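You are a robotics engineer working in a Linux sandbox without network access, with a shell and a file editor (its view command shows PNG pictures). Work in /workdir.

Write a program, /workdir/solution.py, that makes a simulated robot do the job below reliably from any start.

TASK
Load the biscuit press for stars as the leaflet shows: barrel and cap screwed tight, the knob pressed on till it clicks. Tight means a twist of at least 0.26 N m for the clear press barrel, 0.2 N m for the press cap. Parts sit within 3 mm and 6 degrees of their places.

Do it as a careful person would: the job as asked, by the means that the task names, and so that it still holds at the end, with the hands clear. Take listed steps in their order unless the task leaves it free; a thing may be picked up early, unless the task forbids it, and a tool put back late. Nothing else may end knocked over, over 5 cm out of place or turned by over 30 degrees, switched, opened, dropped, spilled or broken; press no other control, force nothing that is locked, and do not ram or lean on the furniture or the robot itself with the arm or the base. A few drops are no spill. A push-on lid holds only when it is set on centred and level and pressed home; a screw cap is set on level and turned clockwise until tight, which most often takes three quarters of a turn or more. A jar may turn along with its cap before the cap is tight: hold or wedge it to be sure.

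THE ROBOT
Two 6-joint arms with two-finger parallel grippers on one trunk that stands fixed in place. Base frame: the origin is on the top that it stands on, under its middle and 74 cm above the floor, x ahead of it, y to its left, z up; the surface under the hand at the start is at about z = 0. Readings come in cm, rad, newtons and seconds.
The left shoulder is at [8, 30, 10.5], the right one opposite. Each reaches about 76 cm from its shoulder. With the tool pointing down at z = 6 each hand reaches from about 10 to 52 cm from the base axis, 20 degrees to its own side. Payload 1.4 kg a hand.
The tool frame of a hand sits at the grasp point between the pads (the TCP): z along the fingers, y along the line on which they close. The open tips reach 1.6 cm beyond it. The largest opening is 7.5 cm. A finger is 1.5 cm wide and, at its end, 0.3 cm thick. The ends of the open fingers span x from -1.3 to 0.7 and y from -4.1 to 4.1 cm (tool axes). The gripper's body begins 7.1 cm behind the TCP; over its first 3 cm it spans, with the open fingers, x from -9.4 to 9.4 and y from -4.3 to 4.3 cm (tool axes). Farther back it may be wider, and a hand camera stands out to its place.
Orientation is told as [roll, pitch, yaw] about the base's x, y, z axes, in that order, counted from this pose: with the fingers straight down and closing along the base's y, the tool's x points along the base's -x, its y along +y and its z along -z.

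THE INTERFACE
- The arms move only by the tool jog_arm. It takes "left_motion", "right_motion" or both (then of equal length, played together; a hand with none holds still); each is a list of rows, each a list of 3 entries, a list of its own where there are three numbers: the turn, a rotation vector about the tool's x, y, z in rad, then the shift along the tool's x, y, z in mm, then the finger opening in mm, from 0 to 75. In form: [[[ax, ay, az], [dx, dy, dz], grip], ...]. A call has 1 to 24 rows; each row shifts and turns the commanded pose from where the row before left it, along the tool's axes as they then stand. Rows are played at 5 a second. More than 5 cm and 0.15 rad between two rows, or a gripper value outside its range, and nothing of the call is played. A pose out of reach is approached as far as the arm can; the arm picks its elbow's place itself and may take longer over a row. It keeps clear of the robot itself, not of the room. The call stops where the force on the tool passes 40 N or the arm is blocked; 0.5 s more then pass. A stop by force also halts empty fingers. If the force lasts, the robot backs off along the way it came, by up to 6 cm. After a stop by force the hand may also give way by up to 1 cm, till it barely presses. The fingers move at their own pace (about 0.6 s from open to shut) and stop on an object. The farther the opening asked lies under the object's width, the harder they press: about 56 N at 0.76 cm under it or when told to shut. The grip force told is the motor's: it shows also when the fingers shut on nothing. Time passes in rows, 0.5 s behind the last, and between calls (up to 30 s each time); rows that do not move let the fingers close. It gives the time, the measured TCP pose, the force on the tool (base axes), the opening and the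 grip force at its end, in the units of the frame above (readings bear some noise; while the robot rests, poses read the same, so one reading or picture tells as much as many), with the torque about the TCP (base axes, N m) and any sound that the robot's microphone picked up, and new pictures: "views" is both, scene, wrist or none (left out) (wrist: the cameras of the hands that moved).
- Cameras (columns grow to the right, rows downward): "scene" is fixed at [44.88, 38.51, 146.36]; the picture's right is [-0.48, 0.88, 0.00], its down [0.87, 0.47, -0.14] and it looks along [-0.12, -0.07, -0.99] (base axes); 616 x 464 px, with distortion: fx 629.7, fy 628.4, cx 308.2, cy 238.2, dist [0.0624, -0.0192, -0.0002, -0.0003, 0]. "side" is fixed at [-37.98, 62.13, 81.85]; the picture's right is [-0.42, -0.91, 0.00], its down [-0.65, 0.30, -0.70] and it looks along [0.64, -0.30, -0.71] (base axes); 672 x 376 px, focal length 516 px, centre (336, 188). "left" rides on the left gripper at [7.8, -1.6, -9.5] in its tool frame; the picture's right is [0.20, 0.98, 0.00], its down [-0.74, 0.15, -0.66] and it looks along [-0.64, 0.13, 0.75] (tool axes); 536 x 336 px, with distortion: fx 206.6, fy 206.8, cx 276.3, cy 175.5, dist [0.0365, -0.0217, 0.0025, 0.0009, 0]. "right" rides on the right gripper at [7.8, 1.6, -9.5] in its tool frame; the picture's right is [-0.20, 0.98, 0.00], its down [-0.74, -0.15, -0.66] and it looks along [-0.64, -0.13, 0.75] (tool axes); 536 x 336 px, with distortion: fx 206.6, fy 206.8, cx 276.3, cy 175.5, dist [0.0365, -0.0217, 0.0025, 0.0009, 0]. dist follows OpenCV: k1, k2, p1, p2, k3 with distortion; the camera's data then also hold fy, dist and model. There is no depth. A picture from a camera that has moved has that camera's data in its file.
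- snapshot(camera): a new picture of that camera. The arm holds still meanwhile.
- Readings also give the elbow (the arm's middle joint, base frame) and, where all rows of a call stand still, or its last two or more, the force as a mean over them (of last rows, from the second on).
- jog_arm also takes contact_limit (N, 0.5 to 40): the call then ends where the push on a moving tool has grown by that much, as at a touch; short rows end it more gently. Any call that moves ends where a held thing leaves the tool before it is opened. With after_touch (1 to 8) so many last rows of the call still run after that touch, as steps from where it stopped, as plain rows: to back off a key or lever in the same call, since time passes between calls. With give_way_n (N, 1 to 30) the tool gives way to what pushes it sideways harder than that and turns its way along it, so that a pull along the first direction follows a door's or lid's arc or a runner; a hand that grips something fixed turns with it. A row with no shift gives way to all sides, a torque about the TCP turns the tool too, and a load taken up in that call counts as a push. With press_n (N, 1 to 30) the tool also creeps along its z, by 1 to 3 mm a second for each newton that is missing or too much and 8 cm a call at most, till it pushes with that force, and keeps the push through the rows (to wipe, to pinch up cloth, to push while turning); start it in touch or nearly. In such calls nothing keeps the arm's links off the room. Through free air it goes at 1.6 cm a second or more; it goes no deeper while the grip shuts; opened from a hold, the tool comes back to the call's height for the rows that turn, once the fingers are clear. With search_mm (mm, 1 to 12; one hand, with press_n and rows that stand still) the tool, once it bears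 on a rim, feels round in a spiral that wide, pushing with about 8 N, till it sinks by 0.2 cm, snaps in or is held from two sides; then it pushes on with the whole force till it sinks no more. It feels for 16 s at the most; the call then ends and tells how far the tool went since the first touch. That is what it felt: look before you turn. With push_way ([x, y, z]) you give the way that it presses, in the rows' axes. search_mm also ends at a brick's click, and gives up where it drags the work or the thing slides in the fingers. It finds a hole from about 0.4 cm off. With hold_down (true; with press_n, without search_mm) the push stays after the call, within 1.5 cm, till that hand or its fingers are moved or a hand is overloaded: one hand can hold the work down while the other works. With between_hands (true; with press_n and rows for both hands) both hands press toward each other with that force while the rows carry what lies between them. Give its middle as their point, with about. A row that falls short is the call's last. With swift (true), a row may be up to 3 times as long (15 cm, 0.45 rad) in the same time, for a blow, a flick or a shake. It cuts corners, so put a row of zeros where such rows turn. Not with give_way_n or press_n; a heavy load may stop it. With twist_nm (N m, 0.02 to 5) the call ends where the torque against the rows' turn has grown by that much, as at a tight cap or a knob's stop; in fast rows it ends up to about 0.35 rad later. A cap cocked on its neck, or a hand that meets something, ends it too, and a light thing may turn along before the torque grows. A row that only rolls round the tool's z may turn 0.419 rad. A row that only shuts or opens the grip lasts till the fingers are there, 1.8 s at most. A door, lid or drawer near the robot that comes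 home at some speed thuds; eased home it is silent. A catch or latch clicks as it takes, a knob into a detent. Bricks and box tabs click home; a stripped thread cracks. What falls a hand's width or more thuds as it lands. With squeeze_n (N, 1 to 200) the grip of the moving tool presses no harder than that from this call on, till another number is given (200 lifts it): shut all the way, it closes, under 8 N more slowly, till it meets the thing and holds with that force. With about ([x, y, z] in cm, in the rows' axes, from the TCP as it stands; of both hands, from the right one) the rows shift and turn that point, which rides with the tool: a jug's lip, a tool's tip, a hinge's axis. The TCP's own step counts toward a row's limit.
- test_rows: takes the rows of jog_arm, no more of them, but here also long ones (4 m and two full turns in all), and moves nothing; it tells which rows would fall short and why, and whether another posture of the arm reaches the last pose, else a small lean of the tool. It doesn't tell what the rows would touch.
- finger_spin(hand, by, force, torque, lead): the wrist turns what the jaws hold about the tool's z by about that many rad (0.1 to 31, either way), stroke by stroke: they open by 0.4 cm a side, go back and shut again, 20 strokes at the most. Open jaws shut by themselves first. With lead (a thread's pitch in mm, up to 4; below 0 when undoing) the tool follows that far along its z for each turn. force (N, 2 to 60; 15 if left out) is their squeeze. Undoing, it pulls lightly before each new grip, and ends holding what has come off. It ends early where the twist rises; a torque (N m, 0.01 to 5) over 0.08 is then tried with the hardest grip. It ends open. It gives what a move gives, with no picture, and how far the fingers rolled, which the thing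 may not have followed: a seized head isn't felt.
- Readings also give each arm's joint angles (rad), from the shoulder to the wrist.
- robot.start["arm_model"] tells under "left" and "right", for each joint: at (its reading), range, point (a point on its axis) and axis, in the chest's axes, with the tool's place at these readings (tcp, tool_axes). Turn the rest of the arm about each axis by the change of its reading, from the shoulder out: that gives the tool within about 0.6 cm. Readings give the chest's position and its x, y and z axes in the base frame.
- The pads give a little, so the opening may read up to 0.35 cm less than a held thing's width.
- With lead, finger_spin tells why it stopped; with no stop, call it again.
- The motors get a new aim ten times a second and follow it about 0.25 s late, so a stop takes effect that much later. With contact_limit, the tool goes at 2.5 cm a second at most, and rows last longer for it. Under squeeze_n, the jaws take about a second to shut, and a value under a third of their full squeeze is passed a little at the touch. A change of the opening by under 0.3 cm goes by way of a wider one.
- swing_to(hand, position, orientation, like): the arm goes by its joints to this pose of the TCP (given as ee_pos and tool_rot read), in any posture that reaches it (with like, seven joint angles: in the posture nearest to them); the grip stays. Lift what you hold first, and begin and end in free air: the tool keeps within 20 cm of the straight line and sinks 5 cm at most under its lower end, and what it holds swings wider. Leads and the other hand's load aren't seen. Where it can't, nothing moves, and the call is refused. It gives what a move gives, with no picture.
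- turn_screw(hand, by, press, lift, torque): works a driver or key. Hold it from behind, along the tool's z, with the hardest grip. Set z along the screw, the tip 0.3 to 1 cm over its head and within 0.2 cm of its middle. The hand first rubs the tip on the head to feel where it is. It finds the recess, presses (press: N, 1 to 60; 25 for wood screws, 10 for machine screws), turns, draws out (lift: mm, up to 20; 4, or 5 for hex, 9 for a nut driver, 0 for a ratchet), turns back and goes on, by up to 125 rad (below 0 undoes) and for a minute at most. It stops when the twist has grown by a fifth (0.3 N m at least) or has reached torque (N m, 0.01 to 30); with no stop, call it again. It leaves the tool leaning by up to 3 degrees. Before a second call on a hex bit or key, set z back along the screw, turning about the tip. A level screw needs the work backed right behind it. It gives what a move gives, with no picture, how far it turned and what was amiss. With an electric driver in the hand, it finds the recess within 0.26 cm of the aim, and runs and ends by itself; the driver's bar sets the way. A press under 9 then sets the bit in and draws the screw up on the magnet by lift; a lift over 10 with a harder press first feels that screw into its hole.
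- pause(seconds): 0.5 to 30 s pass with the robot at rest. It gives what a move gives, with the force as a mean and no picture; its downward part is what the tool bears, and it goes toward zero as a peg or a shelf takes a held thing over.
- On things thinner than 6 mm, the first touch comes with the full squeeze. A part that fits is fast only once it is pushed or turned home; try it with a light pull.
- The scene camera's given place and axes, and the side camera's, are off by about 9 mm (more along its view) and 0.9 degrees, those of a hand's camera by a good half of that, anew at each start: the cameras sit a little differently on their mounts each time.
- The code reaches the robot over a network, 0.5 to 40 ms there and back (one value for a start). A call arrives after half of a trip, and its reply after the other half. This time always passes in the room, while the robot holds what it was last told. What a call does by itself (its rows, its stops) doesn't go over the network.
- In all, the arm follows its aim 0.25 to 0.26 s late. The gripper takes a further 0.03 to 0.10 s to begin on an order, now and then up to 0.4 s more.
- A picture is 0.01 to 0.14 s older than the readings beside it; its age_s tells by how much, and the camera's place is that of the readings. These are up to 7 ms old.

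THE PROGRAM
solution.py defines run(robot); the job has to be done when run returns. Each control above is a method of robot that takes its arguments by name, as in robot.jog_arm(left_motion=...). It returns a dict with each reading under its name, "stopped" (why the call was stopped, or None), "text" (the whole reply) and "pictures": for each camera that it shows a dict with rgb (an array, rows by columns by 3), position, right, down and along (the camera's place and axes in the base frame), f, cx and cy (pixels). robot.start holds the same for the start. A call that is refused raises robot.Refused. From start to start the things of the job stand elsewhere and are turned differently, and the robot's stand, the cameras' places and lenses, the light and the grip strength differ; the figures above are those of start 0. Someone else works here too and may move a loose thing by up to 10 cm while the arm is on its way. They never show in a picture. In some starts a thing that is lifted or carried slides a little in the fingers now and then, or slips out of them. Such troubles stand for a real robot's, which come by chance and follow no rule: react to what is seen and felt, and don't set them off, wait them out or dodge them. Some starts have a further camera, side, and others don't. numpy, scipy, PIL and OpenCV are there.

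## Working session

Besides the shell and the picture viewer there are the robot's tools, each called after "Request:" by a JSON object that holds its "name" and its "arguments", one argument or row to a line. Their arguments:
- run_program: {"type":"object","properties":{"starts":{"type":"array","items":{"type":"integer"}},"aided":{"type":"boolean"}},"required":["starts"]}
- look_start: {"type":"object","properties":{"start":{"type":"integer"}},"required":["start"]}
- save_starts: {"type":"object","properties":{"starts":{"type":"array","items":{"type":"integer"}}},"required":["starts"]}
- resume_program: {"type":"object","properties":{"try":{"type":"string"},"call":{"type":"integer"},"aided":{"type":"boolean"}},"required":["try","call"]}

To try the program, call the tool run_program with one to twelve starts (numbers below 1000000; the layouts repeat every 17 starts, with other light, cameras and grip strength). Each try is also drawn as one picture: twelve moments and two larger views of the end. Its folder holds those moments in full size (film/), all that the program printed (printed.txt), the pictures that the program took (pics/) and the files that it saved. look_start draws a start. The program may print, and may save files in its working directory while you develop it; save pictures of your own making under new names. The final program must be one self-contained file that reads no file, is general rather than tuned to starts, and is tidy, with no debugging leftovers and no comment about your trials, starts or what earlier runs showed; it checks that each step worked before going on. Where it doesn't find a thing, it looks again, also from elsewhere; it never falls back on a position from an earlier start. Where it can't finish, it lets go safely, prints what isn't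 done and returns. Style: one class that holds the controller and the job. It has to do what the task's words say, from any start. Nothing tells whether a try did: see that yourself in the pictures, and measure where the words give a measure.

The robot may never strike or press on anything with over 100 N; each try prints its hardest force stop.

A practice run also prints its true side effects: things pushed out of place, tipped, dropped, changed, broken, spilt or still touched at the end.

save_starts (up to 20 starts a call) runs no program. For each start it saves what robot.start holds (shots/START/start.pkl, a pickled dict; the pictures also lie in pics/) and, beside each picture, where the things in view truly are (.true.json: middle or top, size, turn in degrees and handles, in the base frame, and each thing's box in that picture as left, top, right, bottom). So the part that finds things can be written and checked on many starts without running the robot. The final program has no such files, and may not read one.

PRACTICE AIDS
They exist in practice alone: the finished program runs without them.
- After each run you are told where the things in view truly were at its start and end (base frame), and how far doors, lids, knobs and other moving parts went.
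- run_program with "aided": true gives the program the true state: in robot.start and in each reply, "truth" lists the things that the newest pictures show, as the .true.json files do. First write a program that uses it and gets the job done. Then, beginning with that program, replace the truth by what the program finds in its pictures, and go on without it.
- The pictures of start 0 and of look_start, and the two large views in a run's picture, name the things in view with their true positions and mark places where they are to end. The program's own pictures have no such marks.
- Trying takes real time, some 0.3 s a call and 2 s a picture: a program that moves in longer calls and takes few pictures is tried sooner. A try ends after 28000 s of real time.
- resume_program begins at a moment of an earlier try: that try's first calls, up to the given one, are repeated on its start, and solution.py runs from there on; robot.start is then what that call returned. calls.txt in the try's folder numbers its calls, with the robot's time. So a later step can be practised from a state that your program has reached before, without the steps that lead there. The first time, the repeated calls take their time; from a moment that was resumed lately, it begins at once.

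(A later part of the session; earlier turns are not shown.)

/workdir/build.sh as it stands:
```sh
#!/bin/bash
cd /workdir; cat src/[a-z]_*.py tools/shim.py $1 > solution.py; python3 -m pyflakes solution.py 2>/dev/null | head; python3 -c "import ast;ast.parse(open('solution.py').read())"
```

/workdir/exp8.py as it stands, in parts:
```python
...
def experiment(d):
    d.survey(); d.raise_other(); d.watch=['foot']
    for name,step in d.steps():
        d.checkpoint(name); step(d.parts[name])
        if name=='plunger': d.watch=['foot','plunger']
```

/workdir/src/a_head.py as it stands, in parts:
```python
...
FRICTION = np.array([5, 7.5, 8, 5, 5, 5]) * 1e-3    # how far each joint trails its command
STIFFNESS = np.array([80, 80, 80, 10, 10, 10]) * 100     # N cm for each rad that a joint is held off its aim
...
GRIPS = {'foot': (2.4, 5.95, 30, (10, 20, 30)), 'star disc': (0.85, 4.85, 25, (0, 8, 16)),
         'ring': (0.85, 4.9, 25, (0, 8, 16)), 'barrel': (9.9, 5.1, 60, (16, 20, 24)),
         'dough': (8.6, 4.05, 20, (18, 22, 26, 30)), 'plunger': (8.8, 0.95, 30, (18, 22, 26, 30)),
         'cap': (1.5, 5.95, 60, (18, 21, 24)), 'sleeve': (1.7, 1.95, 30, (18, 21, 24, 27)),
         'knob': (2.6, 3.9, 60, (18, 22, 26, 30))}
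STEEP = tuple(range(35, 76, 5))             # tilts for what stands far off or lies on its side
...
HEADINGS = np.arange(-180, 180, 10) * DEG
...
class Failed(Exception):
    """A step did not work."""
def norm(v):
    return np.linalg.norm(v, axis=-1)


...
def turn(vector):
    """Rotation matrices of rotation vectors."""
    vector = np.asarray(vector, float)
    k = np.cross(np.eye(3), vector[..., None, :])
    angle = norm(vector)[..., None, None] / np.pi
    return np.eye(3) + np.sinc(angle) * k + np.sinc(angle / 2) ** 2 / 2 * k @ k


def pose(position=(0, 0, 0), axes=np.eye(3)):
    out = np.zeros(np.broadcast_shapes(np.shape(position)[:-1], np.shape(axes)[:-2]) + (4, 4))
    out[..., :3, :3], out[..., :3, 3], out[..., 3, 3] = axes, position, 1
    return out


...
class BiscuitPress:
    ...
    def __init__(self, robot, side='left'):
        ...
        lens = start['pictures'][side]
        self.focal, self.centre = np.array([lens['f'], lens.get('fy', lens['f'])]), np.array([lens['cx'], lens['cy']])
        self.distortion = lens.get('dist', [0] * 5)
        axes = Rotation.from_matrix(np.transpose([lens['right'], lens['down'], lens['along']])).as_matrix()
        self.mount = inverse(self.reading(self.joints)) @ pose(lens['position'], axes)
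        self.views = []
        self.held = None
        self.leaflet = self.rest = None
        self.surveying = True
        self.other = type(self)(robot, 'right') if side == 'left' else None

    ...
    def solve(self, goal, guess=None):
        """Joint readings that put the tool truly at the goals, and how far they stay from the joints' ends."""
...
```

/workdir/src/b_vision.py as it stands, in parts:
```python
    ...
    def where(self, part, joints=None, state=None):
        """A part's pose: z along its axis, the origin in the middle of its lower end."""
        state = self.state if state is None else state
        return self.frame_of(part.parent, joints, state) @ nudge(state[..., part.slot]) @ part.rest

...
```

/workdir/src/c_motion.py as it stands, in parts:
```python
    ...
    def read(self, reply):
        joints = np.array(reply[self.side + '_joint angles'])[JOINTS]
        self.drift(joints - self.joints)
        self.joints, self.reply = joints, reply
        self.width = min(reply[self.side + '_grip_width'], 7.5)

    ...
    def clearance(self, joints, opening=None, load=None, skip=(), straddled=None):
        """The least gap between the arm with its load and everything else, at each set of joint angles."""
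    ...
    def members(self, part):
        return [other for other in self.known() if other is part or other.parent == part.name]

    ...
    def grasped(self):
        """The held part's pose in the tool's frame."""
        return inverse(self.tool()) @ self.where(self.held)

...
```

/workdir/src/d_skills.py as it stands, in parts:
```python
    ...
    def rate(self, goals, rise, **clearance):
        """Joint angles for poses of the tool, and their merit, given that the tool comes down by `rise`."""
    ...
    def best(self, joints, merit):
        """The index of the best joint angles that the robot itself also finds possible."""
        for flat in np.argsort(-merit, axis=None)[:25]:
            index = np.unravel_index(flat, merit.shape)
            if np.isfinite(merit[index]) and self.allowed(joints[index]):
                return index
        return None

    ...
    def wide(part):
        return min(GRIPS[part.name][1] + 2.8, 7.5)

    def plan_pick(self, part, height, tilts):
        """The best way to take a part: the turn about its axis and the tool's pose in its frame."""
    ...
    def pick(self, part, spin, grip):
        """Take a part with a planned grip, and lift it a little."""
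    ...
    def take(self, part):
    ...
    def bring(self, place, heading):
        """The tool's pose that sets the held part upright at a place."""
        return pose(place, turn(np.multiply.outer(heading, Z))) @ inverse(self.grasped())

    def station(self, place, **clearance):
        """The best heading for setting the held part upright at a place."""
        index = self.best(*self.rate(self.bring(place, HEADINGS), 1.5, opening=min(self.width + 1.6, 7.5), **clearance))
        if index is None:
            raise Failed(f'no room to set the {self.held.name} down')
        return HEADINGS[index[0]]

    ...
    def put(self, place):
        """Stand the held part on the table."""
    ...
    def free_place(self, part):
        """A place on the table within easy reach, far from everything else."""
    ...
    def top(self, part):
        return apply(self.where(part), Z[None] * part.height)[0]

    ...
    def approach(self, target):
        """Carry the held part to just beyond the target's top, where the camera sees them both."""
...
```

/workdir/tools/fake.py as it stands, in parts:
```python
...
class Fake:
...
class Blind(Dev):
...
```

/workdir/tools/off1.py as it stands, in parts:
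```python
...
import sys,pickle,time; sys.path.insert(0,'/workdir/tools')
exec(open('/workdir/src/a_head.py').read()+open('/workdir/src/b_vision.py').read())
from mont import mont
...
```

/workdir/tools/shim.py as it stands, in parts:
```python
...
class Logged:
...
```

```bash
cd /workdir; cat src/d_skills.py
```

```text
    # ------------------------------------------------------------------ picking and putting down

    @staticmethod
    def grips(height, tilts):
        """Poses of the tool in a part's frame, heading along its x."""
        return pose(Z * height, turn(-Y * np.reshape(tilts, (-1, 1)) * DEG) @ DOWN) @ pose(-PAD)

    def rate(self, goals, rise, **clearance):
        """Joint angles for poses of the tool, and their merit, given that the tool comes down by `rise`."""
        joints, room = self.solve(goals)
        merit, usable = np.full(room.shape, -np.inf), room > 0.03
        if usable.any():
            low = joints[usable]
            high, high_room = self.solve(pose(Z * rise) @ goals[usable], low)
            gap = self.clearance(np.stack([low, (low + high) / 2, high]), **clearance).min(0)
            posture = 0.5 * np.abs(low[:, 5]) + 1.5 * np.abs(low[:, 4] - np.pi / 2)
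            spare = np.minimum(np.minimum(room[usable], high_room), 0.1)
            merit[usable] = np.where((gap > 0.2) & (spare > 0), 2 * np.sqrt(np.clip(gap, 0, 3)) - posture + 8 * spare, -np.inf)
        return joints, merit

    def best(self, joints, merit):
        """The index of the best joint angles that the robot itself also finds possible."""
        for flat in np.argsort(-merit, axis=None)[:25]:
            index = np.unravel_index(flat, merit.shape)
            if np.isfinite(merit[index]) and self.allowed(joints[index]):
                return index
        return None

    def allowed(self, joints):
        up, down = self.column(self.joints)[0][-1], self.column(joints)[0][-1]
        poses = self.reading(np.vstack([self.aim, np.linspace(up, down, 5), (down + joints) / 2, joints]))
        steps = change(np.eye(4), inverse(poses[:-1]) @ poses[1:])
        text = self.robot.test_rows(left_motion=[[step[3:].tolist(), (step[:3] * 10).tolist(), 10 * self.opening]
                                                 for step in steps])['text']
        self.tested(text)
        return f'row {len(steps)}' not in text

    @staticmethod
    def wide(part):
        return min(GRIPS[part.name][1] + 2.8, 7.5)

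    def plan_pick(self, part, height, tilts):
        """The best way to take a part: the turn about its axis and the tool's pose in its frame."""
        placed = self.where(part)
        lean = np.arctan2(placed[2, 1], placed[2, 0])
        spins, grips = pose(axes=turn((lean + HEADINGS)[:, None] * Z)), self.grips(height, tilts)
        goals = placed @ spins[:, None] @ grips
        joints, merit = self.rate(goals, 1.5, opening=self.wide(part), straddled=part)
        merit = np.where(np.abs(goals[..., 2, 1]) < 0.1, merit - 0.03 * np.abs(tilts - np.min(tilts)), -np.inf)
        index = self.best(joints, merit)
        return index and (spins[index[0]], grips[index[1]])

    def pick(self, part, spin, grip):
        """Take a part with a planned grip, and lift it a little."""
        def goal(rise=0.0):
            return pose(Z * rise) @ self.where(part) @ spin @ grip

        over = self.hull(part)[:, 2].max() - apply(goal(), TIPS)[:, 2].min()
        self.opening = self.wide(part)
        self.doubt(part, 0.3 * STANDING)
        self.travel(self.reach(goal(over + 2))[0])
        self.expect(part)
        self.glide(goal(over + 0.4), look=True)
        self.expect(part)
        self.settle(PAD, apply(goal(over + 0.4), PAD[None])[0], fine=0.005)
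        self.glide(goal(), look=True)
        self.expect(part)
        self.settle(PAD, apply(goal(), PAD[None])[0], fine=0.0025 if part.height > 1 else 0.0012)
        self.shut_on(part, spin, grip)
        self.rise(2.5)
        self.note('picked')

    def shut_on(self, part, spin, grip, handle=None):
        """Close the fingers. The pads centre the part between them, and leave it where it is otherwise."""
        _, width, squeeze, _ = GRIPS[(handle or part).name]
        before = inverse(self.tool()) @ self.where(part) @ spin
        self.fingers(0, squeeze_n=squeeze)
        if abs(self.width - width) > 0.35:
            raise Failed(f'the fingers did not get hold of the {part.name}')
        local = inverse(grip)
        shift = (apply(before, grip[None, :3, 3]) - apply(local, grip[None, :3, 3]))[0] * [1, 0, 1]
        self.assume(part, pose(shift) @ local, [0.12, 0.04, 0.1, 1 * DEG, 3 * DEG, 0.5 * DEG], 'hand', PAD)
        self.held, part.width = part, self.width

    def rise(self, height):
        self.glide(pose(Z * height) @ self.tool(), pace=1.5, look=True)

    def take(self, part):
        if self.held is part:
            return
        height, _, _, tilts = GRIPS[part.name]
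        plan = self.plan_pick(part, height, np.array(tilts)) or self.plan_pick(part, height, np.array(STEEP))
        if not plan:
            raise Failed(f'no room to take the {part.name}')
        self.pick(part, *plan)

    def bring(self, place, heading):
        """The tool's pose that sets the held part upright at a place."""
        return pose(place, turn(np.multiply.outer(heading, Z))) @ inverse(self.grasped())

    def station(self, place, **clearance):
        """The best heading for setting the held part upright at a place."""
        index = self.best(*self.rate(self.bring(place, HEADINGS), 1.5, opening=min(self.width + 1.6, 7.5), **clearance))
        if index is None:
            raise Failed(f'no room to set the {self.held.name} down')
        return HEADINGS[index[0]]

    def release(self, local, spread, parent=None, by=1.6):
        part, self.held = self.held, None
        self.assume(part, local, spread, parent)
        self.fingers(self.width + by)

    def put(self, place):
        """Stand the held part on the table."""
        part, heading = self.held, self.station(place, straddled=self.held)
        self.travel(self.reach(self.bring(place + 2 * Z, heading))[0])
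        self.glide(self.bring(place + 0.6 * Z, heading))
        self.glide(self.bring(place - 0.25 * Z, heading), pace=0.4)
        self.note('put')
        self.release(pose(self.where(part)[:3, 3] * [1, 1, 0]), 0.4 * STANDING)
        self.rise(self.hull(part)[:, 2].max() + 2 - self.tool()[2, 3])
        self.expect(part)

    def free_place(self, part):
        """A place on the table within easy reach, far from everything else."""
        ranges, bearings = np.meshgrid(np.arange(21, 33), np.arange(-50, 16, 2) * DEG)
        places = (self.base + revolve(ranges, 0, bearings)).reshape(-1, 3)
        gaps = [self.to_room(places + Z * 0.5) + 1] + [self.to_part(other, places + Z * 0.5) for other in self.known()
                                                      if other.parent is None and other is not part]
        merit = (-np.exp(-(np.array(gaps) - 6) / 3).sum(0) - 0.01 * (ranges.ravel() - 27) ** 2
                 - 0.5 * np.maximum(places[:, 1] - 32, 0))
        here = norm(places - self.where(part)[:3, 3])
        if here.min() < 1 and merit[here.argmin()] > merit.max() - 0.3:
            return None
        return places[merit.argmax()]

    # ------------------------------------------------------------------ fitting one part to another

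    def top(self, part):
        return apply(self.where(part), Z[None] * part.height)[0]

    def creep_over(self, place, point):
        """Creep till the shoulder alone would lower a point of the held part's axis to a place."""
        for count in range(4):
            if self.settle(apply(self.grasped(), Z[None] * point)[0], place(), height=False) and count:
                break
            self.look()
        self.note('lined')

    def lower(self, place, point):
        turns = self.trim(apply(self.grasped(), Z[None] * point)[0], place)
        self.shift(turns * [0, 1, 0, 0, 0, 0], pace=0.25)

    def hover(self, target, heading, level):
        """Hold the part level a little above the pose in which its lower end is at a level over the target's top."""
        self.glide(self.bring(self.top(target) + (level + 1.1) * Z, heading), look=True)
        self.expect(target)
        joints = self.reach(self.bring(self.top(target) + level * Z, heading))[0]
        self.shift(joints - self.joints - [0, 0.45 / (norm(self.top(target)[:2] - self.base[:2]) - 2), 0, 0, 0, 0], pace=1)

    def approach(self, target):
        """Carry the held part to just beyond the target's top, where the camera sees them both."""
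        heading = self.station(self.top(target), skip=[target.name])
        self.doubt(self.parts['foot'], 0.2 * STANDING)
        self.travel(self.reach(self.bring(self.top(target) + revolve(3, 2.5, heading), heading))[0])
        self.note('aside')
        self.expect(target)
        self.expect(self.held)
        return heading

    def depth(self, target):
        """How far the held part's lower end is under the target's top."""
        return self.top(target)[2] - self.where(self.held)[2, 3]

    def insert(self, target, heading, inset, depth):
        """Mate the held part with the target's top. They meet when the part is down by `inset`."""
        for attempt in range(6):
            self.hover(target, heading, -inset)
            self.creep_over(lambda: self.top(target), inset)
            self.lower(self.top(target) - 0.3 * Z, inset)
            self.note('entered')
            self.glide(self.bring(self.top(target) - (inset + depth + 0.5) * Z, heading), pace=0.4, look=True)
            self.note(f'down {self.depth(target):.2f}')
            if self.depth(target) > inset + depth - 0.1:
                return
        raise Failed(f'the {self.held.name} does not fit on the {target.name}')

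    def leave(self, height=None):
        """Let the held part go to its seat, and draw back."""
        part, foot = self.held, self.parts['foot']
        self.release(pose(Z * SEATS[part.name]), [0.1, 0.1, 0.2, 2 * DEG, 2 * DEG, 0], 'foot')
        self.doubt(foot, 0.2 * STANDING)
        self.rise(max(self.hull(foot)[:, 2].max() + 2.5 - self.tool()[2, 3], 3))
        self.note('left', part.name)

    def above_tips(self):
        """How far the held part's lower end is over the fingertips."""
        return self.where(self.held)[2, 3] - apply(self.tool(), TIPS)[:, 2].min()

    # ------------------------------------------------------------------ screwing

    def arc(self, centre, axis, angle):
        """Joint angles that turn the tool about an axis by an angle, or as far as it can, and how far that is."""
        angles = np.linspace(0, angle, 2 + int(abs(angle) / 0.1))
        goals = pose(centre, turn(angles[:, None] * axis)) @ pose(-centre) @ self.tool()
        path, room = self.solve(goals, self.joints)
        gaps = self.clearance(path, skip=[part.name for part in self.members(self.parts['foot'])])
        count = np.cumprod(((room > 0.06) & (gaps > 1))[1:]).sum()
        return path[1:count + 1], abs(angles[count])

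    def heading(self):
        return np.arctan2(-self.tool()[1, 0], -self.tool()[0, 0])

    def regrip(self, part):
        """Open the fingers, turn back anticlockwise and grip the part again."""
        foot = self.parts['foot']
        self.fingers(7.5, look=True)
        self.play(self.arc(self.where(foot)[:3, 3], Z, 4.2)[0], look=True)
        self.expect(foot)
        goal = lambda: pose(self.where(part)[:3, 3], turn(Z * heading)) @ self.grips(GRIPS[part.name][0], GRIPS[part.name][3][0])[0]
        heading = self.heading()
        self.glide(goal())
        self.settle(PAD, apply(goal(), PAD[None])[0], fine=0.003)
        self.fingers(0, squeeze_n=GRIPS[part.name][2])
        if abs(self.width - GRIPS[part.name][1]) > 0.35:
            raise Failed(f'the fingers did not get hold of the {part.name}')

    def screw(self, part, turns):
        """Turn the gripped part clockwise, pressing on it so that the foot stays put."""
        foot, left = self.parts['foot'], 2 * np.pi * turns
        for stroke in range(14):
            path, angle = self.arc(apply(self.tool(), PAD[None])[0], Z, -min(left, 4.2))
            self.push, self.bias = 12, np.zeros(6)
            self.play([self.joints], pace=1)
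            self.play(path)
            self.note(f'turned {angle:.1f}')
            self.push = 0
            self.play([self.joints], pace=1)
            self.doubt(foot, 0.4 * STANDING)
            self.doubt(part, [0, 0, 0.15, 0, 0, 0])
            left -= angle
            if left < 0.1:
                return
            self.regrip(part)
            self.note('regripped', part.name)

    def twist(self):
        """The twist on the held press, as the mean of what the two arms feel."""
        placed, felt = self.where(self.held), []
        for side in ('left', 'right'):
            lever = (self.reply[side + '_ee_pos'] - placed[:3, 3]) / 100
            felt.append(placed[:3, 2] @ (self.reply[side + '_wrist_torque'] + np.cross(lever, self.reply[side + '_ft_force'])))
        return (felt[0] - felt[1]) / 2

    def tighten(self, part):
        """Lift the press by the gripped part and twist it while the other hand holds the foot."""
        foot = self.parts['foot']
        self.look()
        height = self.where(part)[2, 3] + GRIPS[part.name][0]
        tilt = np.arccos(-self.tool()[2, 2]) / DEG
        spin = pose(axes=inverse(self.where(foot))[:3, :3] @ turn(Z * self.heading()))
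        self.shut_on(foot, spin, self.grips(height, tilt)[0], part)
        self.rise(2.5)
        self.note('lifted', part.name)
        self.expect(foot)
        self.travel(self.reach(nudge(np.array(MEETING)) @ pose(axes=turn(-14 * DEG * Z)) @ inverse(self.grasped()))[0])
        self.note('there', part.name)
        self.expect(foot)
        self.other.hold(self.where(foot))
        self.play()
        placed, start, zero = self.where(foot), self.tool(), self.twist()
        for angle in np.arange(0.03, 0.7, 0.03):
            goal = pose(placed[:3, 3], turn(-angle * placed[:3, 2])) @ pose(-placed[:3, 3]) @ start
            self.play([self.solve(goal, self.joints)[0]])
            twist = self.twist() - zero
            self.note(f'twist {twist:.2f}')
            if twist > TIGHT[part.name] + 0.2:
                break
        self.other.withdraw()
        self.look()
        self.note('twisted', part.name)
        self.put(self.free_place(foot))
        return twist > TIGHT[part.name] + 0.1

    def hold(self, placed):
        """For the right arm: come over the leaflet and grip the foot, which is near a pose."""
        foot = self.parts['foot']
        self.assume(foot, placed, [0.4, 0.4, 0.4, DEG, DEG, DEG])
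        self.assume(self.parts['barrel'], pose(Z * SEATS['barrel']), np.zeros(6), 'foot')
        towards = inverse(placed)[:3, :3] @ revolve(1, 0, 75 * DEG)
        grip = pose(axes=turn(Z * np.arctan2(towards[1], towards[0]))) @ self.grips(2.2, 80)[0]

        def goal(short):
            return self.solve(self.where(foot) @ grip @ pose(-short * Z), np.array([1.15, *RISING[-1][1:]]))[0]

        self.retreat = [[goal(9)[0], *RISING[-1][1:]], RISING[-1]]
        self.play([self.retreat[0], goal(9)], 4.5, look=True)
        self.retreat.insert(0, self.joints)
        for short in (7, 4, 0):
            self.expect(foot)
            self.play([goal(short)], 1.5, look=short > 0)
        self.fingers(0, squeeze_n=60)
        self.note('holding')
        if abs(self.width - GRIPS['foot'][1]) > 0.35:
            raise Failed('the right hand did not get hold of the foot')

    def withdraw(self):
        """For the right arm: let go and return to where it waits."""
        if self.retreat:
            self.fingers(7.5)
            self.play(self.retreat, 3.5)
            self.retreat = []

    def expect(self, part):
        shown = self.views[-1].shown.get(part.name)
        if not shown or shown.score < SEEN:
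            self.note(f'NOT SEEN {part.name} {shown}')

    def survey(self):
        self.look(self.robot.start)
        self.glide(pose(Z * 3.5) @ self.tool(), pace=2)
        for radius, bearing, tilt, roll in SURVEY:
            goal = pose(self.base + revolve(radius, 16.3, bearing * DEG),
                        turn(Z * bearing * DEG) @ turn(-Y * tilt * DEG) @ DOWN @ turn(Z * roll * DEG))
            self.play(np.linspace(self.joints, self.reach(goal)[0], 3)[1:], 4.5, look=True)
        self.surveying = False
```

```bash
cd /workdir; cat src/e_job.py; cat tools/shim.py; cat exp8.py; cat tools/fake.py
```

```text
    # ------------------------------------------------------------------ the job

    def stand_foot(self, foot):
        place = self.free_place(foot)
        if place is not None:
            self.take(foot)
            self.put(place)

    def lay_in(self, part):
        """Drop a flat part into the foot, from as low as the fingertips allow."""
        foot = self.parts['foot']
        self.take(part)
        heading = self.approach(foot)
        self.hover(foot, heading, self.above_tips() + 0.22)
        level = self.above_tips() + 0.22
        self.creep_over(lambda: self.top(foot) + level * Z, 0)
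        self.lower(self.top(foot) + level * Z, 0)
        self.leave()

    def raise_other(self):
        self.other.look(self.robot.start)
        for joints, pace in zip(RISING, (2, 3, 4.5)):
            self.other.play([joints], pace, look=True)

    def screw_on(self, part):
        foot = self.parts['foot']
        self.take(part)
        if part.name == 'cap':
            heading = self.approach(self.parts['plunger'])
            self.insert(self.parts['plunger'], heading, 1.4, 0.6)
            self.checkpoint('rod')
            self.insert(self.parts['barrel'], heading, 0, 0.2)
        else:
            self.insert(foot, self.approach(foot), 0, 0.2)
        self.held = None
        self.assume(part, pose(Z * (SEATS[part.name] + 0.6)), [0.05, 0.05, 0.3, 0.01, 0.01, 0], 'foot')
        self.checkpoint(part.name + '_on')
        self.screw(part, 3.2)
        self.checkpoint(part.name + '_screwed')
        self.tighten(part)

    def slide_in(self, part):
        self.take(part)
        target = self.parts['barrel' if part.name != 'sleeve' else 'plunger']
        heading = self.approach(target)
        self.insert(target, heading, 0, 0.6)
        level = SEATS[part.name] + 0.1
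        if part.name == 'dough':
            level = max(level, self.top(target)[2] + 0.4 + self.above_tips())
        self.glide(self.bring(self.top(target) * [1, 1, 0] + level * Z, heading), pace=0.6, look=True)
        self.note('in')
        self.leave()

    def press_on(self, knob):
        self.take(knob)
        rod = self.parts['plunger']
        heading = self.approach(rod)
        self.hover(rod, heading, 0)
        self.creep_over(lambda: self.top(rod), 0)
        self.checkpoint('over')
        self.lower(self.top(rod) - 0.3 * Z, 0)
        self.note('entered')
        self.glide(self.bring(self.top(rod) - 1.2 * Z, heading), pace=0.4, look=True)
        self.note(f'down {self.depth(rod):.2f}')
        for self.push in (8, 14, 20, 26, 32):
            self.play([self.joints], pace=0.6, look=True)
            self.note(f'push {self.push} {self.depth(rod):.2f}')
            if 'click' in self.reply['text']:
                break
        self.push = 0
        self.play([self.joints], pace=1)
        self.leave()

    def steps(self):
        return [('foot', self.stand_foot), ('star disc', self.lay_in), ('ring', self.lay_in), ('barrel', self.screw_on),
                ('dough', self.slide_in), ('plunger', self.slide_in), ('cap', self.screw_on), ('sleeve', self.slide_in),
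                ('knob', self.press_on)]



# ===================================================================== development shim
import pickle, time, traceback
NAMES={'press foot':'foot','star disc':'star disc','sealing ring':'ring','clear press barrel':'barrel','roll of chilled dough':'dough','plunger':'plunger','press cap':'cap','brass stop sleeve':'sleeve','palm knob':'knob','ribbon disc':'ribbon disc','clover disc':'clover disc'}
np.set_printoptions(precision=2,suppress=True,linewidth=200)
class Logged:
    def __init__(s,robot):
        s.r=robot; s.start=robot.start; s.Refused=robot.Refused; s.log=[]; s.truth={}; s.fresh=set(); s.keep('start',{},robot.start); s.n=0
    def keep(s,name,kw,o):
        d=dict(o); d['call']=name; d['kw']=kw; s.log.append(d)
        if o.get('pictures'):
            s.fresh=set()
            for t in o.get('truth') or []: s.truth[NAMES.get(t['name'],t['name'])]=t; s.fresh.add(NAMES.get(t['name'],t['name']))
    def __getattr__(s,name):
        def f(**kw):
            o=getattr(s.r,name)(**kw); s.keep(name,kw,o); s.n+=1; return o
        return f
class Dev(BiscuitPress):
    def __init__(s,robot,side='left'):
        s.seeded=set()
        if len(robot.start.get('pictures') or {})<3: robot.start=pickle.load(open('/workdir/shots/1/start.pkl','rb'))
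        super().__init__(robot,side)
    def say(s,*a):
        with open('dev.txt','a') as f: print(*a,file=f)
    def tested(s,text):
        if 'every row is in reach' not in text: s.say('   test_rows:',text[:300])
    def look(s,reply=None):
        if SEED and s.side=='left': s.seed()
        v=super().look(reply)
        s.robot.log[-1]['snap']=dict(state=s.state.copy(),parts={p.name:(p.rest,p.parent) for p in s.known()},side=s.side,joints=v.joints,width=v.width,shown=v.shown,matched=v.matched)
        return v
    def seed(s):
        for n,t in s.robot.truth.items():
            if n in s.seeded: continue
            s.seeded.add(n); c=np.array(t['centre'])
            if n in s.parts and t['tilt']==0: s.assume(s.parts[n],pose([*c[:2],t['foot_top_z'][0]]),0.4*STANDING)
            if n=='disc rest': s.rest=pose([*c[:2],0],turn(Z*t['yaw']*DEG))
            if n=='leaflet': s.leaflet=pose([*c[:2],0],turn(Z*(t['yaw']+180)*DEG))@pose([0,9.65,0],turn(X*35.5*DEG))
    def note(s,tag,*names):
        o=s.reply; r1=lambda v,n=1:'['+' '.join(f'{x:.{n}f}' for x in v)+']'
        line=f"[{s.robot.n}] {tag} F={r1(o[s.side+'_ft_force'],0)} w={s.width}"
        ex=[l for l in o['text'].split('\n') if not l.startswith(('left','right','chest','time_s','pictures','truth','stops so far'))]
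        if ex: line+=' '+str(ex)
        if s.robot.log[-1].get('pictures') and s.views:
            for n in dict.fromkeys([*names,*([s.held.name] if s.held else []),*getattr(s,'watch',())]):
                p=s.parts[n]
                if n in s.robot.fresh and p.rest is not None:
                    t=s.robot.truth[n]; W=s.where(p); c=apply(W,Z[None]*p.height/2)[0]; sh=s.views[-1].shown.get(n)
                    line+=f" | {n[:4]} {r1(t['centre'])} t{t['tilt']} y{t['yaw']:.0f} d{r1(c-t['centre'],2)} t{np.arccos(min(1,W[2,2]))/DEG:.1f}"+(f" ev{sh.score:.2f}/{sh.share:.1f}" if sh else '')
        s.say(line)
    def checkpoint(s,tag):
        f=lambda x:{k:v for k,v in x.__dict__.items() if k not in('robot','views','other','start_views')}
        pickle.dump((f(s),f(s.other),s.robot.truth),open(f'ck_{tag.replace(" ","_")}.pkl','wb')); s.say(f'== {tag} after call {s.robot.n} t={s.reply["time_s"]}')
    def restore(s,path):
        d,o,tr=pickle.load(open(path,'rb')); s.__dict__.update(d); s.other.__dict__.update(o); s.robot.truth={**tr,**s.robot.truth}
def run(robot):
    r=Logged(robot); d=Dev(r)
    try: experiment(d)
    except Exception: d.say(traceback.format_exc()); print(traceback.format_exc()[-300:])
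    finally: pickle.dump(r.log,open('log.pkl','wb'))
SEED=True
def experiment(d):
    d.survey(); d.raise_other(); d.watch=['foot']
    for name,step in d.steps():
        d.checkpoint(name); step(d.parts[name])
        if name=='plunger': d.watch=['foot','plunger']
# kinematic stand-in for the robot: checks planning only
import sys,os,glob,json,pickle
exec(open('/workdir/solution.py').read())
def things(s):
    T={}
    for f in glob.glob(f'/workdir/shots/{s}/pics/*.true.json'):
        for t in json.load(open(f))['things']: T[t['name']]=t
    return list(T.values())
class Fake:
    class Refused(Exception): pass
    def __init__(s,n,truth=None):
        s.start=pickle.load(open(f'/workdir/shots/{n}/start.pkl','rb')); s.start['truth']=truth or things(n); s.start.setdefault('stopped',None); s.start.setdefault('text','')
        s.A={k:Record(B=BiscuitPress(s,k),w=7.5) for k in ('left','right')}; s.t=0; s.calls=0; s.pics=0
        for a in s.A.values(): a.q=a.B.joints; a.T=a.B.reading(a.q)
    def reply(s,text='',pic=False):
        o={'stopped':None,'text':text,'time_s':s.t,'pictures':{'left':None} if pic else {}}
        for k,a in s.A.items(): o.update({k+'_joint angles':np.insert(a.q,2,0),k+'_grip_width':a.w,k+'_ft_force':np.zeros(3),k+'_wrist_torque':np.zeros(3),k+'_ee_pos':a.T[:3,3],k+'_grasp_force':0})
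        return o
    def jog_arm(s,left_motion=None,right_motion=None,views=None,**kw):
        rows=left_motion or right_motion; a=s.A['left' if left_motion else 'right']
        assert 1<=len(rows)<=24; text=''; s.calls+=1; s.pics+=bool(views)
        for r,d,g in rows:
            assert norm(np.array(r))<=0.15 and norm(np.array(d))<=50 and 0<=g<=75,(r,d,g)
            a.T=a.T@pose(np.array(d)/10,turn(r)); q,room=a.B.solve(a.T,a.q); s.t+=.2
            if room<0: text='out of reach'; a.q=np.clip(q,*a.B.limits.T); a.T=a.B.reading(a.q); print('  short',room,q); break
            a.q=q
            if g: a.w=g/10
            elif 'squeeze_n' in kw:
                f=sys._getframe()
                while f.f_code.co_name not in('shut_on','regrip','hold'): f=f.f_back
                v=f.f_locals; a.w=GRIPS[(v.get('handle') or v.get('part') or v['foot']).name][1]
        s.t+=.5; return s.reply(text,views)
    def snapshot(s,camera): s.pics+=1; return {'pictures':{'left':None}}
    def test_rows(s,left_motion): return {'text':'every row is in reach'}
class Blind(Dev):
    def look(s,reply=None):
        if s.side=='left': s.seed()
        v=Record(shown={n:Record(score=1,share=1,distance=10) for n in PARTS},joints=s.joints,matched=list(PARTS)); s.views=[v]; return v
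    def say(s,*a):
        if VERB: print(*a)
    def checkpoint(s,tag): s.tag=tag
    def twist(s): s.tw=getattr(s,'tw',0)+0.1; return s.tw
VERB=False
if __name__=='__main__':
    os.chdir('/tmp'); FRICTION*=0; STIFFNESS=STIFFNESS*1e6
    for n in map(int,sys.argv[1:]):
        t0=time.time(); f=Fake(n); d=Blind(Logged(f))
        try: experiment(d); r='ok'
        except Failed as e: r=f'FAILED at {d.tag}: {e} '+str([x.name for x in traceback.extract_tb(e.__traceback__)][2:])
        print(n,f.calls,f.pics,round(f.t),round(time.time()-t0),d.where(d.parts['foot'])[:2,3],r,flush=True)
```

```bash
cd /workdir; cat > /tmp/dbg1.py <<'EOF'
import sys
sys.argv=['x']
src=open('/workdir/tools/fake.py').read().split("if __name__")[0]
exec(src)
os.chdir('/tmp'); FRICTION*=0; STIFFNESS=STIFFNESS*1e6
f=Fake(1); d=Blind(Logged(f))
try: experiment(d)
except Failed as e: print(e)
rod=d.parts['plunger']
print(d.top(rod), d.grasped())
g=d.bring(d.top(rod),HEADINGS)
j,room=d.solve(g); print(room)
j2,room2=d.solve(pose(Z*1.5)@g); print(room2)
print(d.clearance(j,5.5,skip=['plunger']))
print(j)
EOF
./build.sh exp8.py; python3 /tmp/dbg1.py
```

```text
no room to set the knob down
[28.65 13.55 20.87] [[-0.95 -0.   -0.31  0.6 ]
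 [-0.    1.   -0.    0.  ]
 [ 0.31 -0.   -0.95  3.07]
 [ 0.    0.    0.    1.  ]]
[-0.57 -0.53 -0.49 -0.44 -0.39 -0.33 -0.27 -0.21 -0.15 -0.09 -0.04 -0.01  0.03  0.05  0.06  0.05  0.04  0.02 -0.01 -0.05 -0.1  -0.16 -0.22 -0.28 -0.34 -0.4  -0.45 -0.5  -0.54 -0.57 -0.7  -0.86 -1.02
 -0.99 -0.83 -0.67]
[-0.65 -0.62 -0.57 -0.52 -0.46 -0.4  -0.34 -0.28 -0.22 -0.16 -0.11 -0.07 -0.04 -0.02 -0.01 -0.01 -0.03 -0.05 -0.08 -0.12 -0.17 -0.23 -0.29 -0.35 -0.42 -0.48 -0.53 -0.58 -0.62 -0.66 -0.7  -0.86 -1.02
 -0.99 -0.83 -0.68]
[4. 4. 4. 4. 4. 4. 4. 4. 4. 4. 4. 4. 4. 4. 4. 4. 4. 4. 4. 4. 4. 4. 4. 4. 4. 4. 4. 4. 4. 4. 4. 4. 4. 4. 4. 4.]
[[ 0.6   0.27  1.03  2.1   1.4  -2.56]
 [ 0.6   0.25  1.05  2.07  1.36 -2.4 ]
 [ 0.59  0.23  1.07  2.03  1.32 -2.23]
 [ 0.59  0.21  1.1   1.98  1.29 -2.05]
 [ 0.58  0.19  1.13  1.92  1.27 -1.87]
 [ 0.58  0.16  1.16  1.86  1.26 -1.69]
 [ 0.58  0.13  1.19  1.8   1.26 -1.51]
 [ 0.58  0.11  1.22  1.74  1.27 -1.33]
 [ 0.59  0.08  1.25  1.68  1.28 -1.14]
 [ 0.59  0.06  1.28  1.63  1.31 -0.96]
 [ 0.6   0.04  1.3   1.58  1.35 -0.78]
 [ 0.6   0.02  1.32  1.54  1.39 -0.6 ]
 [ 0.61  0.01  1.34  1.51  1.44 -0.42]
 [ 0.62 -0.    1.35  1.49  1.49 -0.24]
 [ 0.63 -0.01  1.35  1.48  1.55 -0.07]
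 [ 0.64 -0.01  1.35  1.48  1.61  0.1 ]
 [ 0.64 -0.    1.35  1.49  1.66  0.28]
 [ 0.65  0.01  1.34  1.52  1.71  0.46]
 [ 0.66  0.02  1.32  1.55  1.76  0.63]
 [ 0.67  0.04  1.3   1.59  1.8   0.81]
 [ 0.67  0.06  1.27  1.64  1.84  0.99]
 [ 0.67  0.09  1.24  1.69  1.86  1.18]
 [ 0.68  0.11  1.21  1.75  1.88  1.36]
 [ 0.68  0.14  1.18  1.81  1.89  1.55]
 [ 0.68  0.17  1.15  1.87  1.88  1.73]
 [ 0.67  0.19  1.12  1.93  1.87  1.91]
 [ 0.67  0.22  1.09  1.99  1.85  2.09]
 [ 0.67  0.24  1.07  2.03  1.82  2.26]
 [ 0.66  0.26  1.05  2.08  1.78  2.43]
 [ 0.66  0.27  1.03  2.11  1.74  2.6 ]
 [ 0.65  0.28  1.02  2.13  1.69  2.76]
 [ 0.64  0.29  1.01  2.15  1.64  2.92]
 [ 0.63  0.29  1.    2.16  1.59  3.08]
 [ 0.62  0.29  1.    2.16  1.54 -3.05]
 [ 0.62  0.29  1.01  2.15  1.49 -2.89]
 [ 0.61  0.28  1.02  2.13  1.44 -2.73]]
```

```bash
cd /workdir; python3 - <<'EOF'
import re
p='src/d_skills.py'; s=open(p).read()
a=s.index("    def plan_pick("); b=s.index("    def pick(")
s=s[:a]+'''    def plan_pick(self, part, tilts, place=None):
        """The best way to take a part, and to bring it upright to a place: the turn about its axis, and the grip."""
        placed = self.where(part)
        lean = np.arctan2(placed[2, 1], placed[2, 0])
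        spins, grips = pose(axes=turn((lean + HEADINGS)[:, None] * Z)), self.grips(GRIPS[part.name][0], tilts)
        goals = placed @ spins[:, None] @ grips
        joints, merit = self.rate(goals, 1.5, opening=self.wide(part), straddled=part)
        merit = np.where(np.abs(goals[..., 2, 1]) < 0.1, merit - 0.03 * np.abs(np.subtract(tilts, tilts[0])), -np.inf)
        if place is not None:
            there = pose(place, turn(HEADINGS[:, None, None] * Z)) @ grips
            merit = merit + self.rate(there, 2.5, opening=self.wide(part), skip=[part.name] + self.mounted())[1].max(0)
        index = self.best(joints, merit)
        return index and (spins[index[0]], grips[index[1]])

    def mounted(self):
        return [part.name for part in self.members(self.parts['foot'])]

'''+s[b:]
a=s.index("    def take("); b=s.index("    def bring(")
s=s[:a]+'''    def take(self, part, place):
        """Get hold of a part so that it can be brought to a place. If it can't be so, stand it elsewhere first."""
        for attempt in range(2):
            plan = self.held is part or self.plan_pick(part, GRIPS[part.name][3], place) or self.plan_pick(part, STEEP, place)
            if plan:
                return self.held is part or self.pick(part, *plan)
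            spot = self.free_place(part)
            plan = self.plan_pick(part, range(0, 76, 5), spot)
            if not plan:
                break
            self.pick(part, *plan)
            self.put(spot)
        raise Failed(f'no room to take the {part.name}')

'''+s[b:]
s=s.replace('''        here = norm(places - self.where(part)[:3, 3])
        if here.min() < 1 and merit[here.argmin()] > merit.max() - 0.3:
            return None
        return places[merit.argmax()]''','''        return places[np.argmax(merit + 0.3 * (norm(places - self.where(part)[:3, 3]) < 1))]''')
s=s.replace("gaps = self.clearance(path, skip=[part.name for part in self.members(self.parts['foot'])])","gaps = self.clearance(path, skip=self.mounted())")
s=s.replace("heading = self.station(self.top(target), skip=[target.name])","heading = self.station(self.top(target), skip=self.mounted())")
open(p,'w').write(s)
p='src/e_job.py'; s=open(p).read()
s=s.replace('''        if place is not None:
            self.take(foot)
''','''        if norm(place - self.where(foot)[:3, 3]) > 1:
            self.take(foot, place)
''')
s=s.replace('''        self.take(part)
        heading = self.approach(foot)''','''        self.take(part, self.top(foot))
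        heading = self.approach(foot)''')
s=s.replace('''        self.take(part)
        if part.name == 'cap':''','''        self.take(part, self.top(self.parts['plunger'] if part.name == 'cap' else foot))
        if part.name == 'cap':''')
s=s.replace('''        self.take(part)
        target = self.parts['barrel' if part.name != 'sleeve' else 'plunger']
''','''        target = self.parts['barrel' if part.name != 'sleeve' else 'plunger']
        self.take(part, self.top(target))
''')
s=s.replace('''        self.take(knob)
        rod = self.parts['plunger']
''','''        rod = self.parts['plunger']
        self.take(knob, self.top(rod))
''')
open(p,'w').write(s)
p='src/a_head.py'; s=open(p).read()
s=s.replace("'dough': (8.6, 4.05, 20, (18, 22, 26, 30)), 'plunger': (8.8, 0.95, 30, (18, 22, 26, 30)),","'dough': (8.6, 4.05, 20, (22, 26, 30)), 'plunger': (8.8, 0.95, 30, (22, 26, 30)),")
s=s.replace("'cap': (1.5, 5.95, 60, (18, 21, 24)), 'sleeve': (1.7, 1.95, 30, (18, 21, 24, 27)),","'cap': (1.5, 5.95, 60, (18, 21, 24, 27)), 'sleeve': (1.7, 1.95, 30, (21, 24, 27, 30)),")
s=s.replace("'knob': (2.6, 3.9, 60, (18, 22, 26, 30))}","'knob': (2.6, 3.9, 60, (22, 26, 30))}")
s=s.replace("        self.surveying = True\n","        self.surveying, self.retreat = True, []\n")
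open(p,'w').write(s)
EOF
./build.sh exp8.py; (python3 tools/fake.py 1 2 3 4 5 6 7 8 > /tmp/f1.txt 2>&1 &  python3 tools/fake.py 9 10 11 12 13 14 15 16 > /tmp/f2.txt 2>&1; wait); cat /tmp/f1.txt /tmp/f2.txt
```

```text
1 270 125 427 9 [28.65 13.55] ok
2 261 119 411 10 [32.33 20.43] ok
3 267 125 430 11 [26.8  11.27] ok
4 270 125 429 10 [31.95 31.8 ] ok
5 270 125 436 8 [27.84 14.13] ok
6 278 127 432 8 [31.94 31.81] ok
7 270 125 432 8 [23.99  8.55] ok
8 266 125 433 8 [29.85 17.32] ok
9 258 119 417 8 [31.94 31.81] ok
10 270 125 426 10 [27.27 13.39] ok
11 271 125 431 10 [31.04 19.9 ] ok
12 275 127 429 10 [24.06 11.3 ] ok
13 270 125 438 9 [22.72 10.08] ok
14 289 133 451 8 [30.71 16.86] ok
15 270 125 428 8 [32.93 31.88] ok
16 270 125 424 9 [32.93 31.88] ok
```

Request:
{"name": "run_program", "arguments": {
  "starts": [2],
  "aided": true
}}

```text
start 2: the program ran to its end; ended at 278 s after 191 calls; force stops 0; side effects: dp dough is still touched; picture: runs/018_start2/film.png
truly, at the start (base frame, cm): press foot middle [34.9, 27.2, 1.6], turned 87.0 degrees; star disc middle [50.5, 20.2, 2.0], turned 177.0 degrees; sealing ring middle [51.2, 35.0, 2.0], turned 177.0 degrees; roll of chilled dough middle [67.6, 6.9, 4.5], turned 87.0 degrees; plunger middle [16.2, 17.6, 5.0], turned 37.0 degrees; brass stop sleeve middle [26.8, 31.3, 1.1], turned 95.0 degrees; clear press barrel middle [31.7, 16.3, 5.5], turned -22.0 degrees; press cap middle [20.6, 38.2, 1.4], turned 57.0 degrees; palm knob middle [26.0, 8.0, 1.7], turned -10.0 degrees; clover disc middle [50.8, 27.6, 2.0], turned 177.0 degrees; disc rest middle [50.7, 23.9, 0.9], turned 87.0 degrees; leaflet middle [33.2, -10.0, 13.3], turned -170.0 degrees; ribbon disc middle [50.2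, 12.8, 2.0], turned 177.0 degrees; dough dish middle [63.0, 15.5, 0.5], turned -180.0 degrees
truly, at the end (base frame, cm): press foot middle [32.9, 20.4, 1.6], turned -75.0 degrees; star disc middle [32.9, 20.3, 1.8], turned 105.0 degrees; sealing ring middle [32.9, 20.3, 2.2], turned -74.0 degrees; roll of chilled dough middle [67.7, 7.0, 4.5], turned 87.0 degrees; plunger middle [16.2, 17.6, 5.0], turned 37.0 degrees; brass stop sleeve middle [26.8, 31.3, 1.1], turned 95.0 degrees; clear press barrel middle [32.9, 20.4, 7.9], turned -170.0 degrees; press cap middle [20.6, 38.2, 1.4], turned 57.0 degrees; palm knob middle [26.0, 8.0, 1.7], turned -10.0 degrees; dough dish middle [63.0, 15.5, 0.5], turned -180.0 degrees; ribbon disc middle [50.2, 12.8, 2.0], turned 177.0 degrees; disc rest middle [50.7, 23.9, 0.9], turned 87.0 degrees; clover disc middle [50.8, 27.6, 2.0], turned 177.0 degrees; leaflet middle [33.2, -10.0, 13.3], turned -170.0 degrees
~~~^^^^^^^^^^^^^
  File "solution.py", line 817, in pick
    self.shut_on(part, spin, grip)
    ~~~~~~~~~~~~^^^^^^^^^^^^^^^^^^
  File "solution.py", line 827, in shut_on
    raise Failed(f'the fingers did not get hold of the {part.name}')
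<run_path>.Failed: the fingers did not get hold of the dough
```

```bash
cd /workdir; cat $(ls -dt runs/*|head -1)/dev.txt | cut -c1-260; tail -5 $(ls -dt runs/*|head -1)/calls.txt | cut -c1-200
```

```text
== foot after call 14 t=21.4
== star disc after call 14 t=21.4
[25] picked F=[-1 1 -1] w=4.81 | star [50.6 20.2 4.9] t1 y177 d[0.11 -0.00 0.00] t1.3 ev0.86/0.7 | foot [34.9 27.2 1.6] t0 y87 d[-0.08 0.08 0.00] t0.0 ev0.83/0.2
[27] aside F=[1 -0 -0] w=4.81 | star [37.6 27.4 5.7] t1 y-93 d[0.04 -0.00 0.08] t0.7 ev0.94/0.7 | foot [34.9 27.2 1.6] t0 y87 d[-0.01 0.06 0.00] t0.0 ev0.79/0.9
[35] lined F=[1 0 -0] w=4.81 | star [35.1 27.3 4.2] t1 y-93 d[-0.07 -0.00 0.08] t1.3 ev0.98/0.7 | foot [34.9 27.2 1.6] t0 y87 d[-0.03 0.06 0.00] t0.0 ev0.78/0.6
[38] left F=[-0 1 -1] w=6.44 | star [34.9 27.2 1.8] t0 y-93 d[0.04 0.06 -0.04] t0.4 ev0.93/0.7 | foot [34.9 27.2 1.6] t0 y87 d[-0.04 0.05 0.00] t0.0 ev0.85/0.8
== ring after call 38 t=54.0
[47] picked F=[-3 -1 -0] w=4.9 | ring [51.3 35.0 4.9] t3 y178 d[0.11 -0.04 0.01] t2.4 ev0.96/0.8 | foot [34.9 27.2 1.6] t0 y87 d[-0.04 0.05 0.00] t0.0 ev0.89/0.2
[49] aside F=[1 -0 0] w=4.9 | ring [37.6 26.6 6.0] t1 y88 d[0.01 0.04 0.09] t0.7 ev0.97/0.8 | foot [34.9 27.2 1.6] t0 y87 d[-0.01 0.06 0.00] t0.0 ev0.84/0.8
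[54] lined F=[1 -1 -1] w=4.9 | ring [35.0 27.2 4.3] t2 y88 d[-0.04 0.07 0.03] t1.5 ev0.89/0.8 | foot [34.9 27.2 1.6] t0 y87 d[-0.03 0.06 -0.00] t0.0 ev0.86/0.6
[57] left F=[2 1 -0] w=6.46 | ring [35.0 27.2 2.2] t0 y87 d[-0.08 0.02 0.09] t1.0 ev0.95/0.8 | foot [34.9 27.2 1.6] t0 y87 d[-0.04 0.04 -0.00] t0.0 ev0.90/0.7
== barrel after call 57 t=77.2
[71] picked F=[0 -0 -1] w=5.04 | barr [31.3 16.5 7.7] t1 y-22 d[-0.04 0.02 -0.08] t1.2 ev0.67/0.9 | foot [34.9 27.2 1.6] t0 y87 d[-0.03 0.05 -0.00] t0.0 ev0.84/0.7
[73] aside F=[1 0 -1] w=5.04 | barr [37.4 26.9 11.2] t1 y-3 d[-0.02 0.11 -0.19] t0.7 ev0.49/0.9 | foot [34.9 27.2 1.6] t0 y87 d[-0.10 0.10 -0.00] t0.0 ev0.63/0.4
[80] lined F=[0 -0 -1] w=5.04 | barr [34.8 27.2 9.1] t1 y-3 d[-0.03 0.11 -0.05] t1.4 ev0.66/0.9 | foot [34.9 27.2 1.6] t0 y87 d[-0.05 0.09 -0.00] t0.0 ev0.61/0.6
[81] entered F=[-1 -1 -1] w=5.04
[82] down 0.31 F=[-0 -0 6] w=5.04 | barr [34.8 27.3 8.5] t0 y-2 d[0.12 0.07 -0.12] t0.4 ev0.68/0.9 | foot [34.8 27.3 1.6] t0 y86 d[0.04 0.00 -0.00] t0.0 ev0.72/0.7
== barrel_on after call 82 t=102.0
[84] turned 1.7 F=[-2 0 10] w=5.04
[92] regripped F=[-2 1 1] w=5.03
[95] turned 3.5 F=[-1 -0 9] w=5.03
[106] regripped F=[-2 0 -1] w=4.97
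[109] turned 3.6 F=[-2 0 10] w=4.97
[115] regripped F=[1 -1 -1] w=5.08
[118] turned 3.6 F=[-2 -1 8] w=5.08
[129] regripped F=[2 -0 1] w=5.04
[132] turned 3.6 F=[-1 -0 8] w=5.04
[141] regripped F=[1 0 2] w=5.06
[144] turned 3.7 F=[-2 1 9] w=5.06
[150] regripped F=[2 0 2] w=5.04
[152] turned 0.4 F=[-0 2 8] w=5.04
== barrel_screwed after call 153 t=227.9
[156] lifted F=[-1 0 -3] w=5.04 | barr [35.5 27.6 10.2] t1 y-71 d[0.04 0.01 0.07] t0.7 ev0.80/0.9 | foot [35.5 27.6 3.9] t1 y17 d[-0.05 0.01 0.02] t0.8 ev0.61/0.7
[157] there F=[-0 -0 -2] w=5.04 | barr [27.3 19.9 28.2] t25 y-161 d[-0.27 0.24 0.07] t25.5 ev0.67/0.9 | foot [29.2 18.1 22.5] t25 y-78 d[-0.25 0.14 0.01] t25.3 ev0.51/0.7
[162] holding F=[-0 -3 1] w=5.86
[164] twist 0.19 F=[-0 1 -0] w=5.04
[165] twist 0.29 F=[0 0 0] w=5.04
[166] twist 0.29 F=[1 -0 -0] w=5.04
[167] twist 0.36 F=[-0 0 -0] w=5.04
[168] twist 0.42 F=[-0 -1 0] w=5.04
[169] twist 0.43 F=[1 -0 1] w=5.04
[170] twist 0.54 F=[1 0 0] w=5.04
[173] twisted F=[1 0 0] w=5.04 | barr [26.7 20.1 27.8] t23 y-172 d[0.09 0.03 0.46] t24.8 ev0.59/0.9 | foot [28.5 18.4 22.0] t23 y-82 d[0.11 -0.18 0.47] t24.6 ev0.51/0.7
[177] put F=[-0 -0 4] w=5.04
== dough after call 179 t=262.8
Traceback (most recent call last):
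  File "solution.py", line 1214, in run
    try: experiment(d)
         ~~~~~~~~~~^^^
  File "solution.py", line 1221, in experiment
    d.checkpoint(name); step(d.parts[name])
                        ~~~~^^^^^^^^^^^^^^^
  File "solution.py", line 1121, in slide_in
    self.take(part, self.top(target))
    ~~~~~~~~~^^^^^^^^^^^^^^^^^^^^^^^^
  File "solution.py", line 841, in take
    return self.held is part or self.pick(part, *plan)
                                ~~~~~~~~~^^^^^^^^^^^^^
  File "solution.py", line 817, in pick
    self.shut_on(part, spin, grip)
    ~~~~~~~~~~~~^^^^^^^^^^^^^^^^^^
  File "solution.py", line 827, in shut_on
    raise Failed(f'the fingers did not get hold of the {part.name}')
<run_path>.Failed: the fingers did not get hold of the dough

187 272.5 s jog_arm
188 273.2 s jog_arm
189 274.0 s jog_arm
190 274.7 s jog_arm
191 277.8 s jog_arm
```

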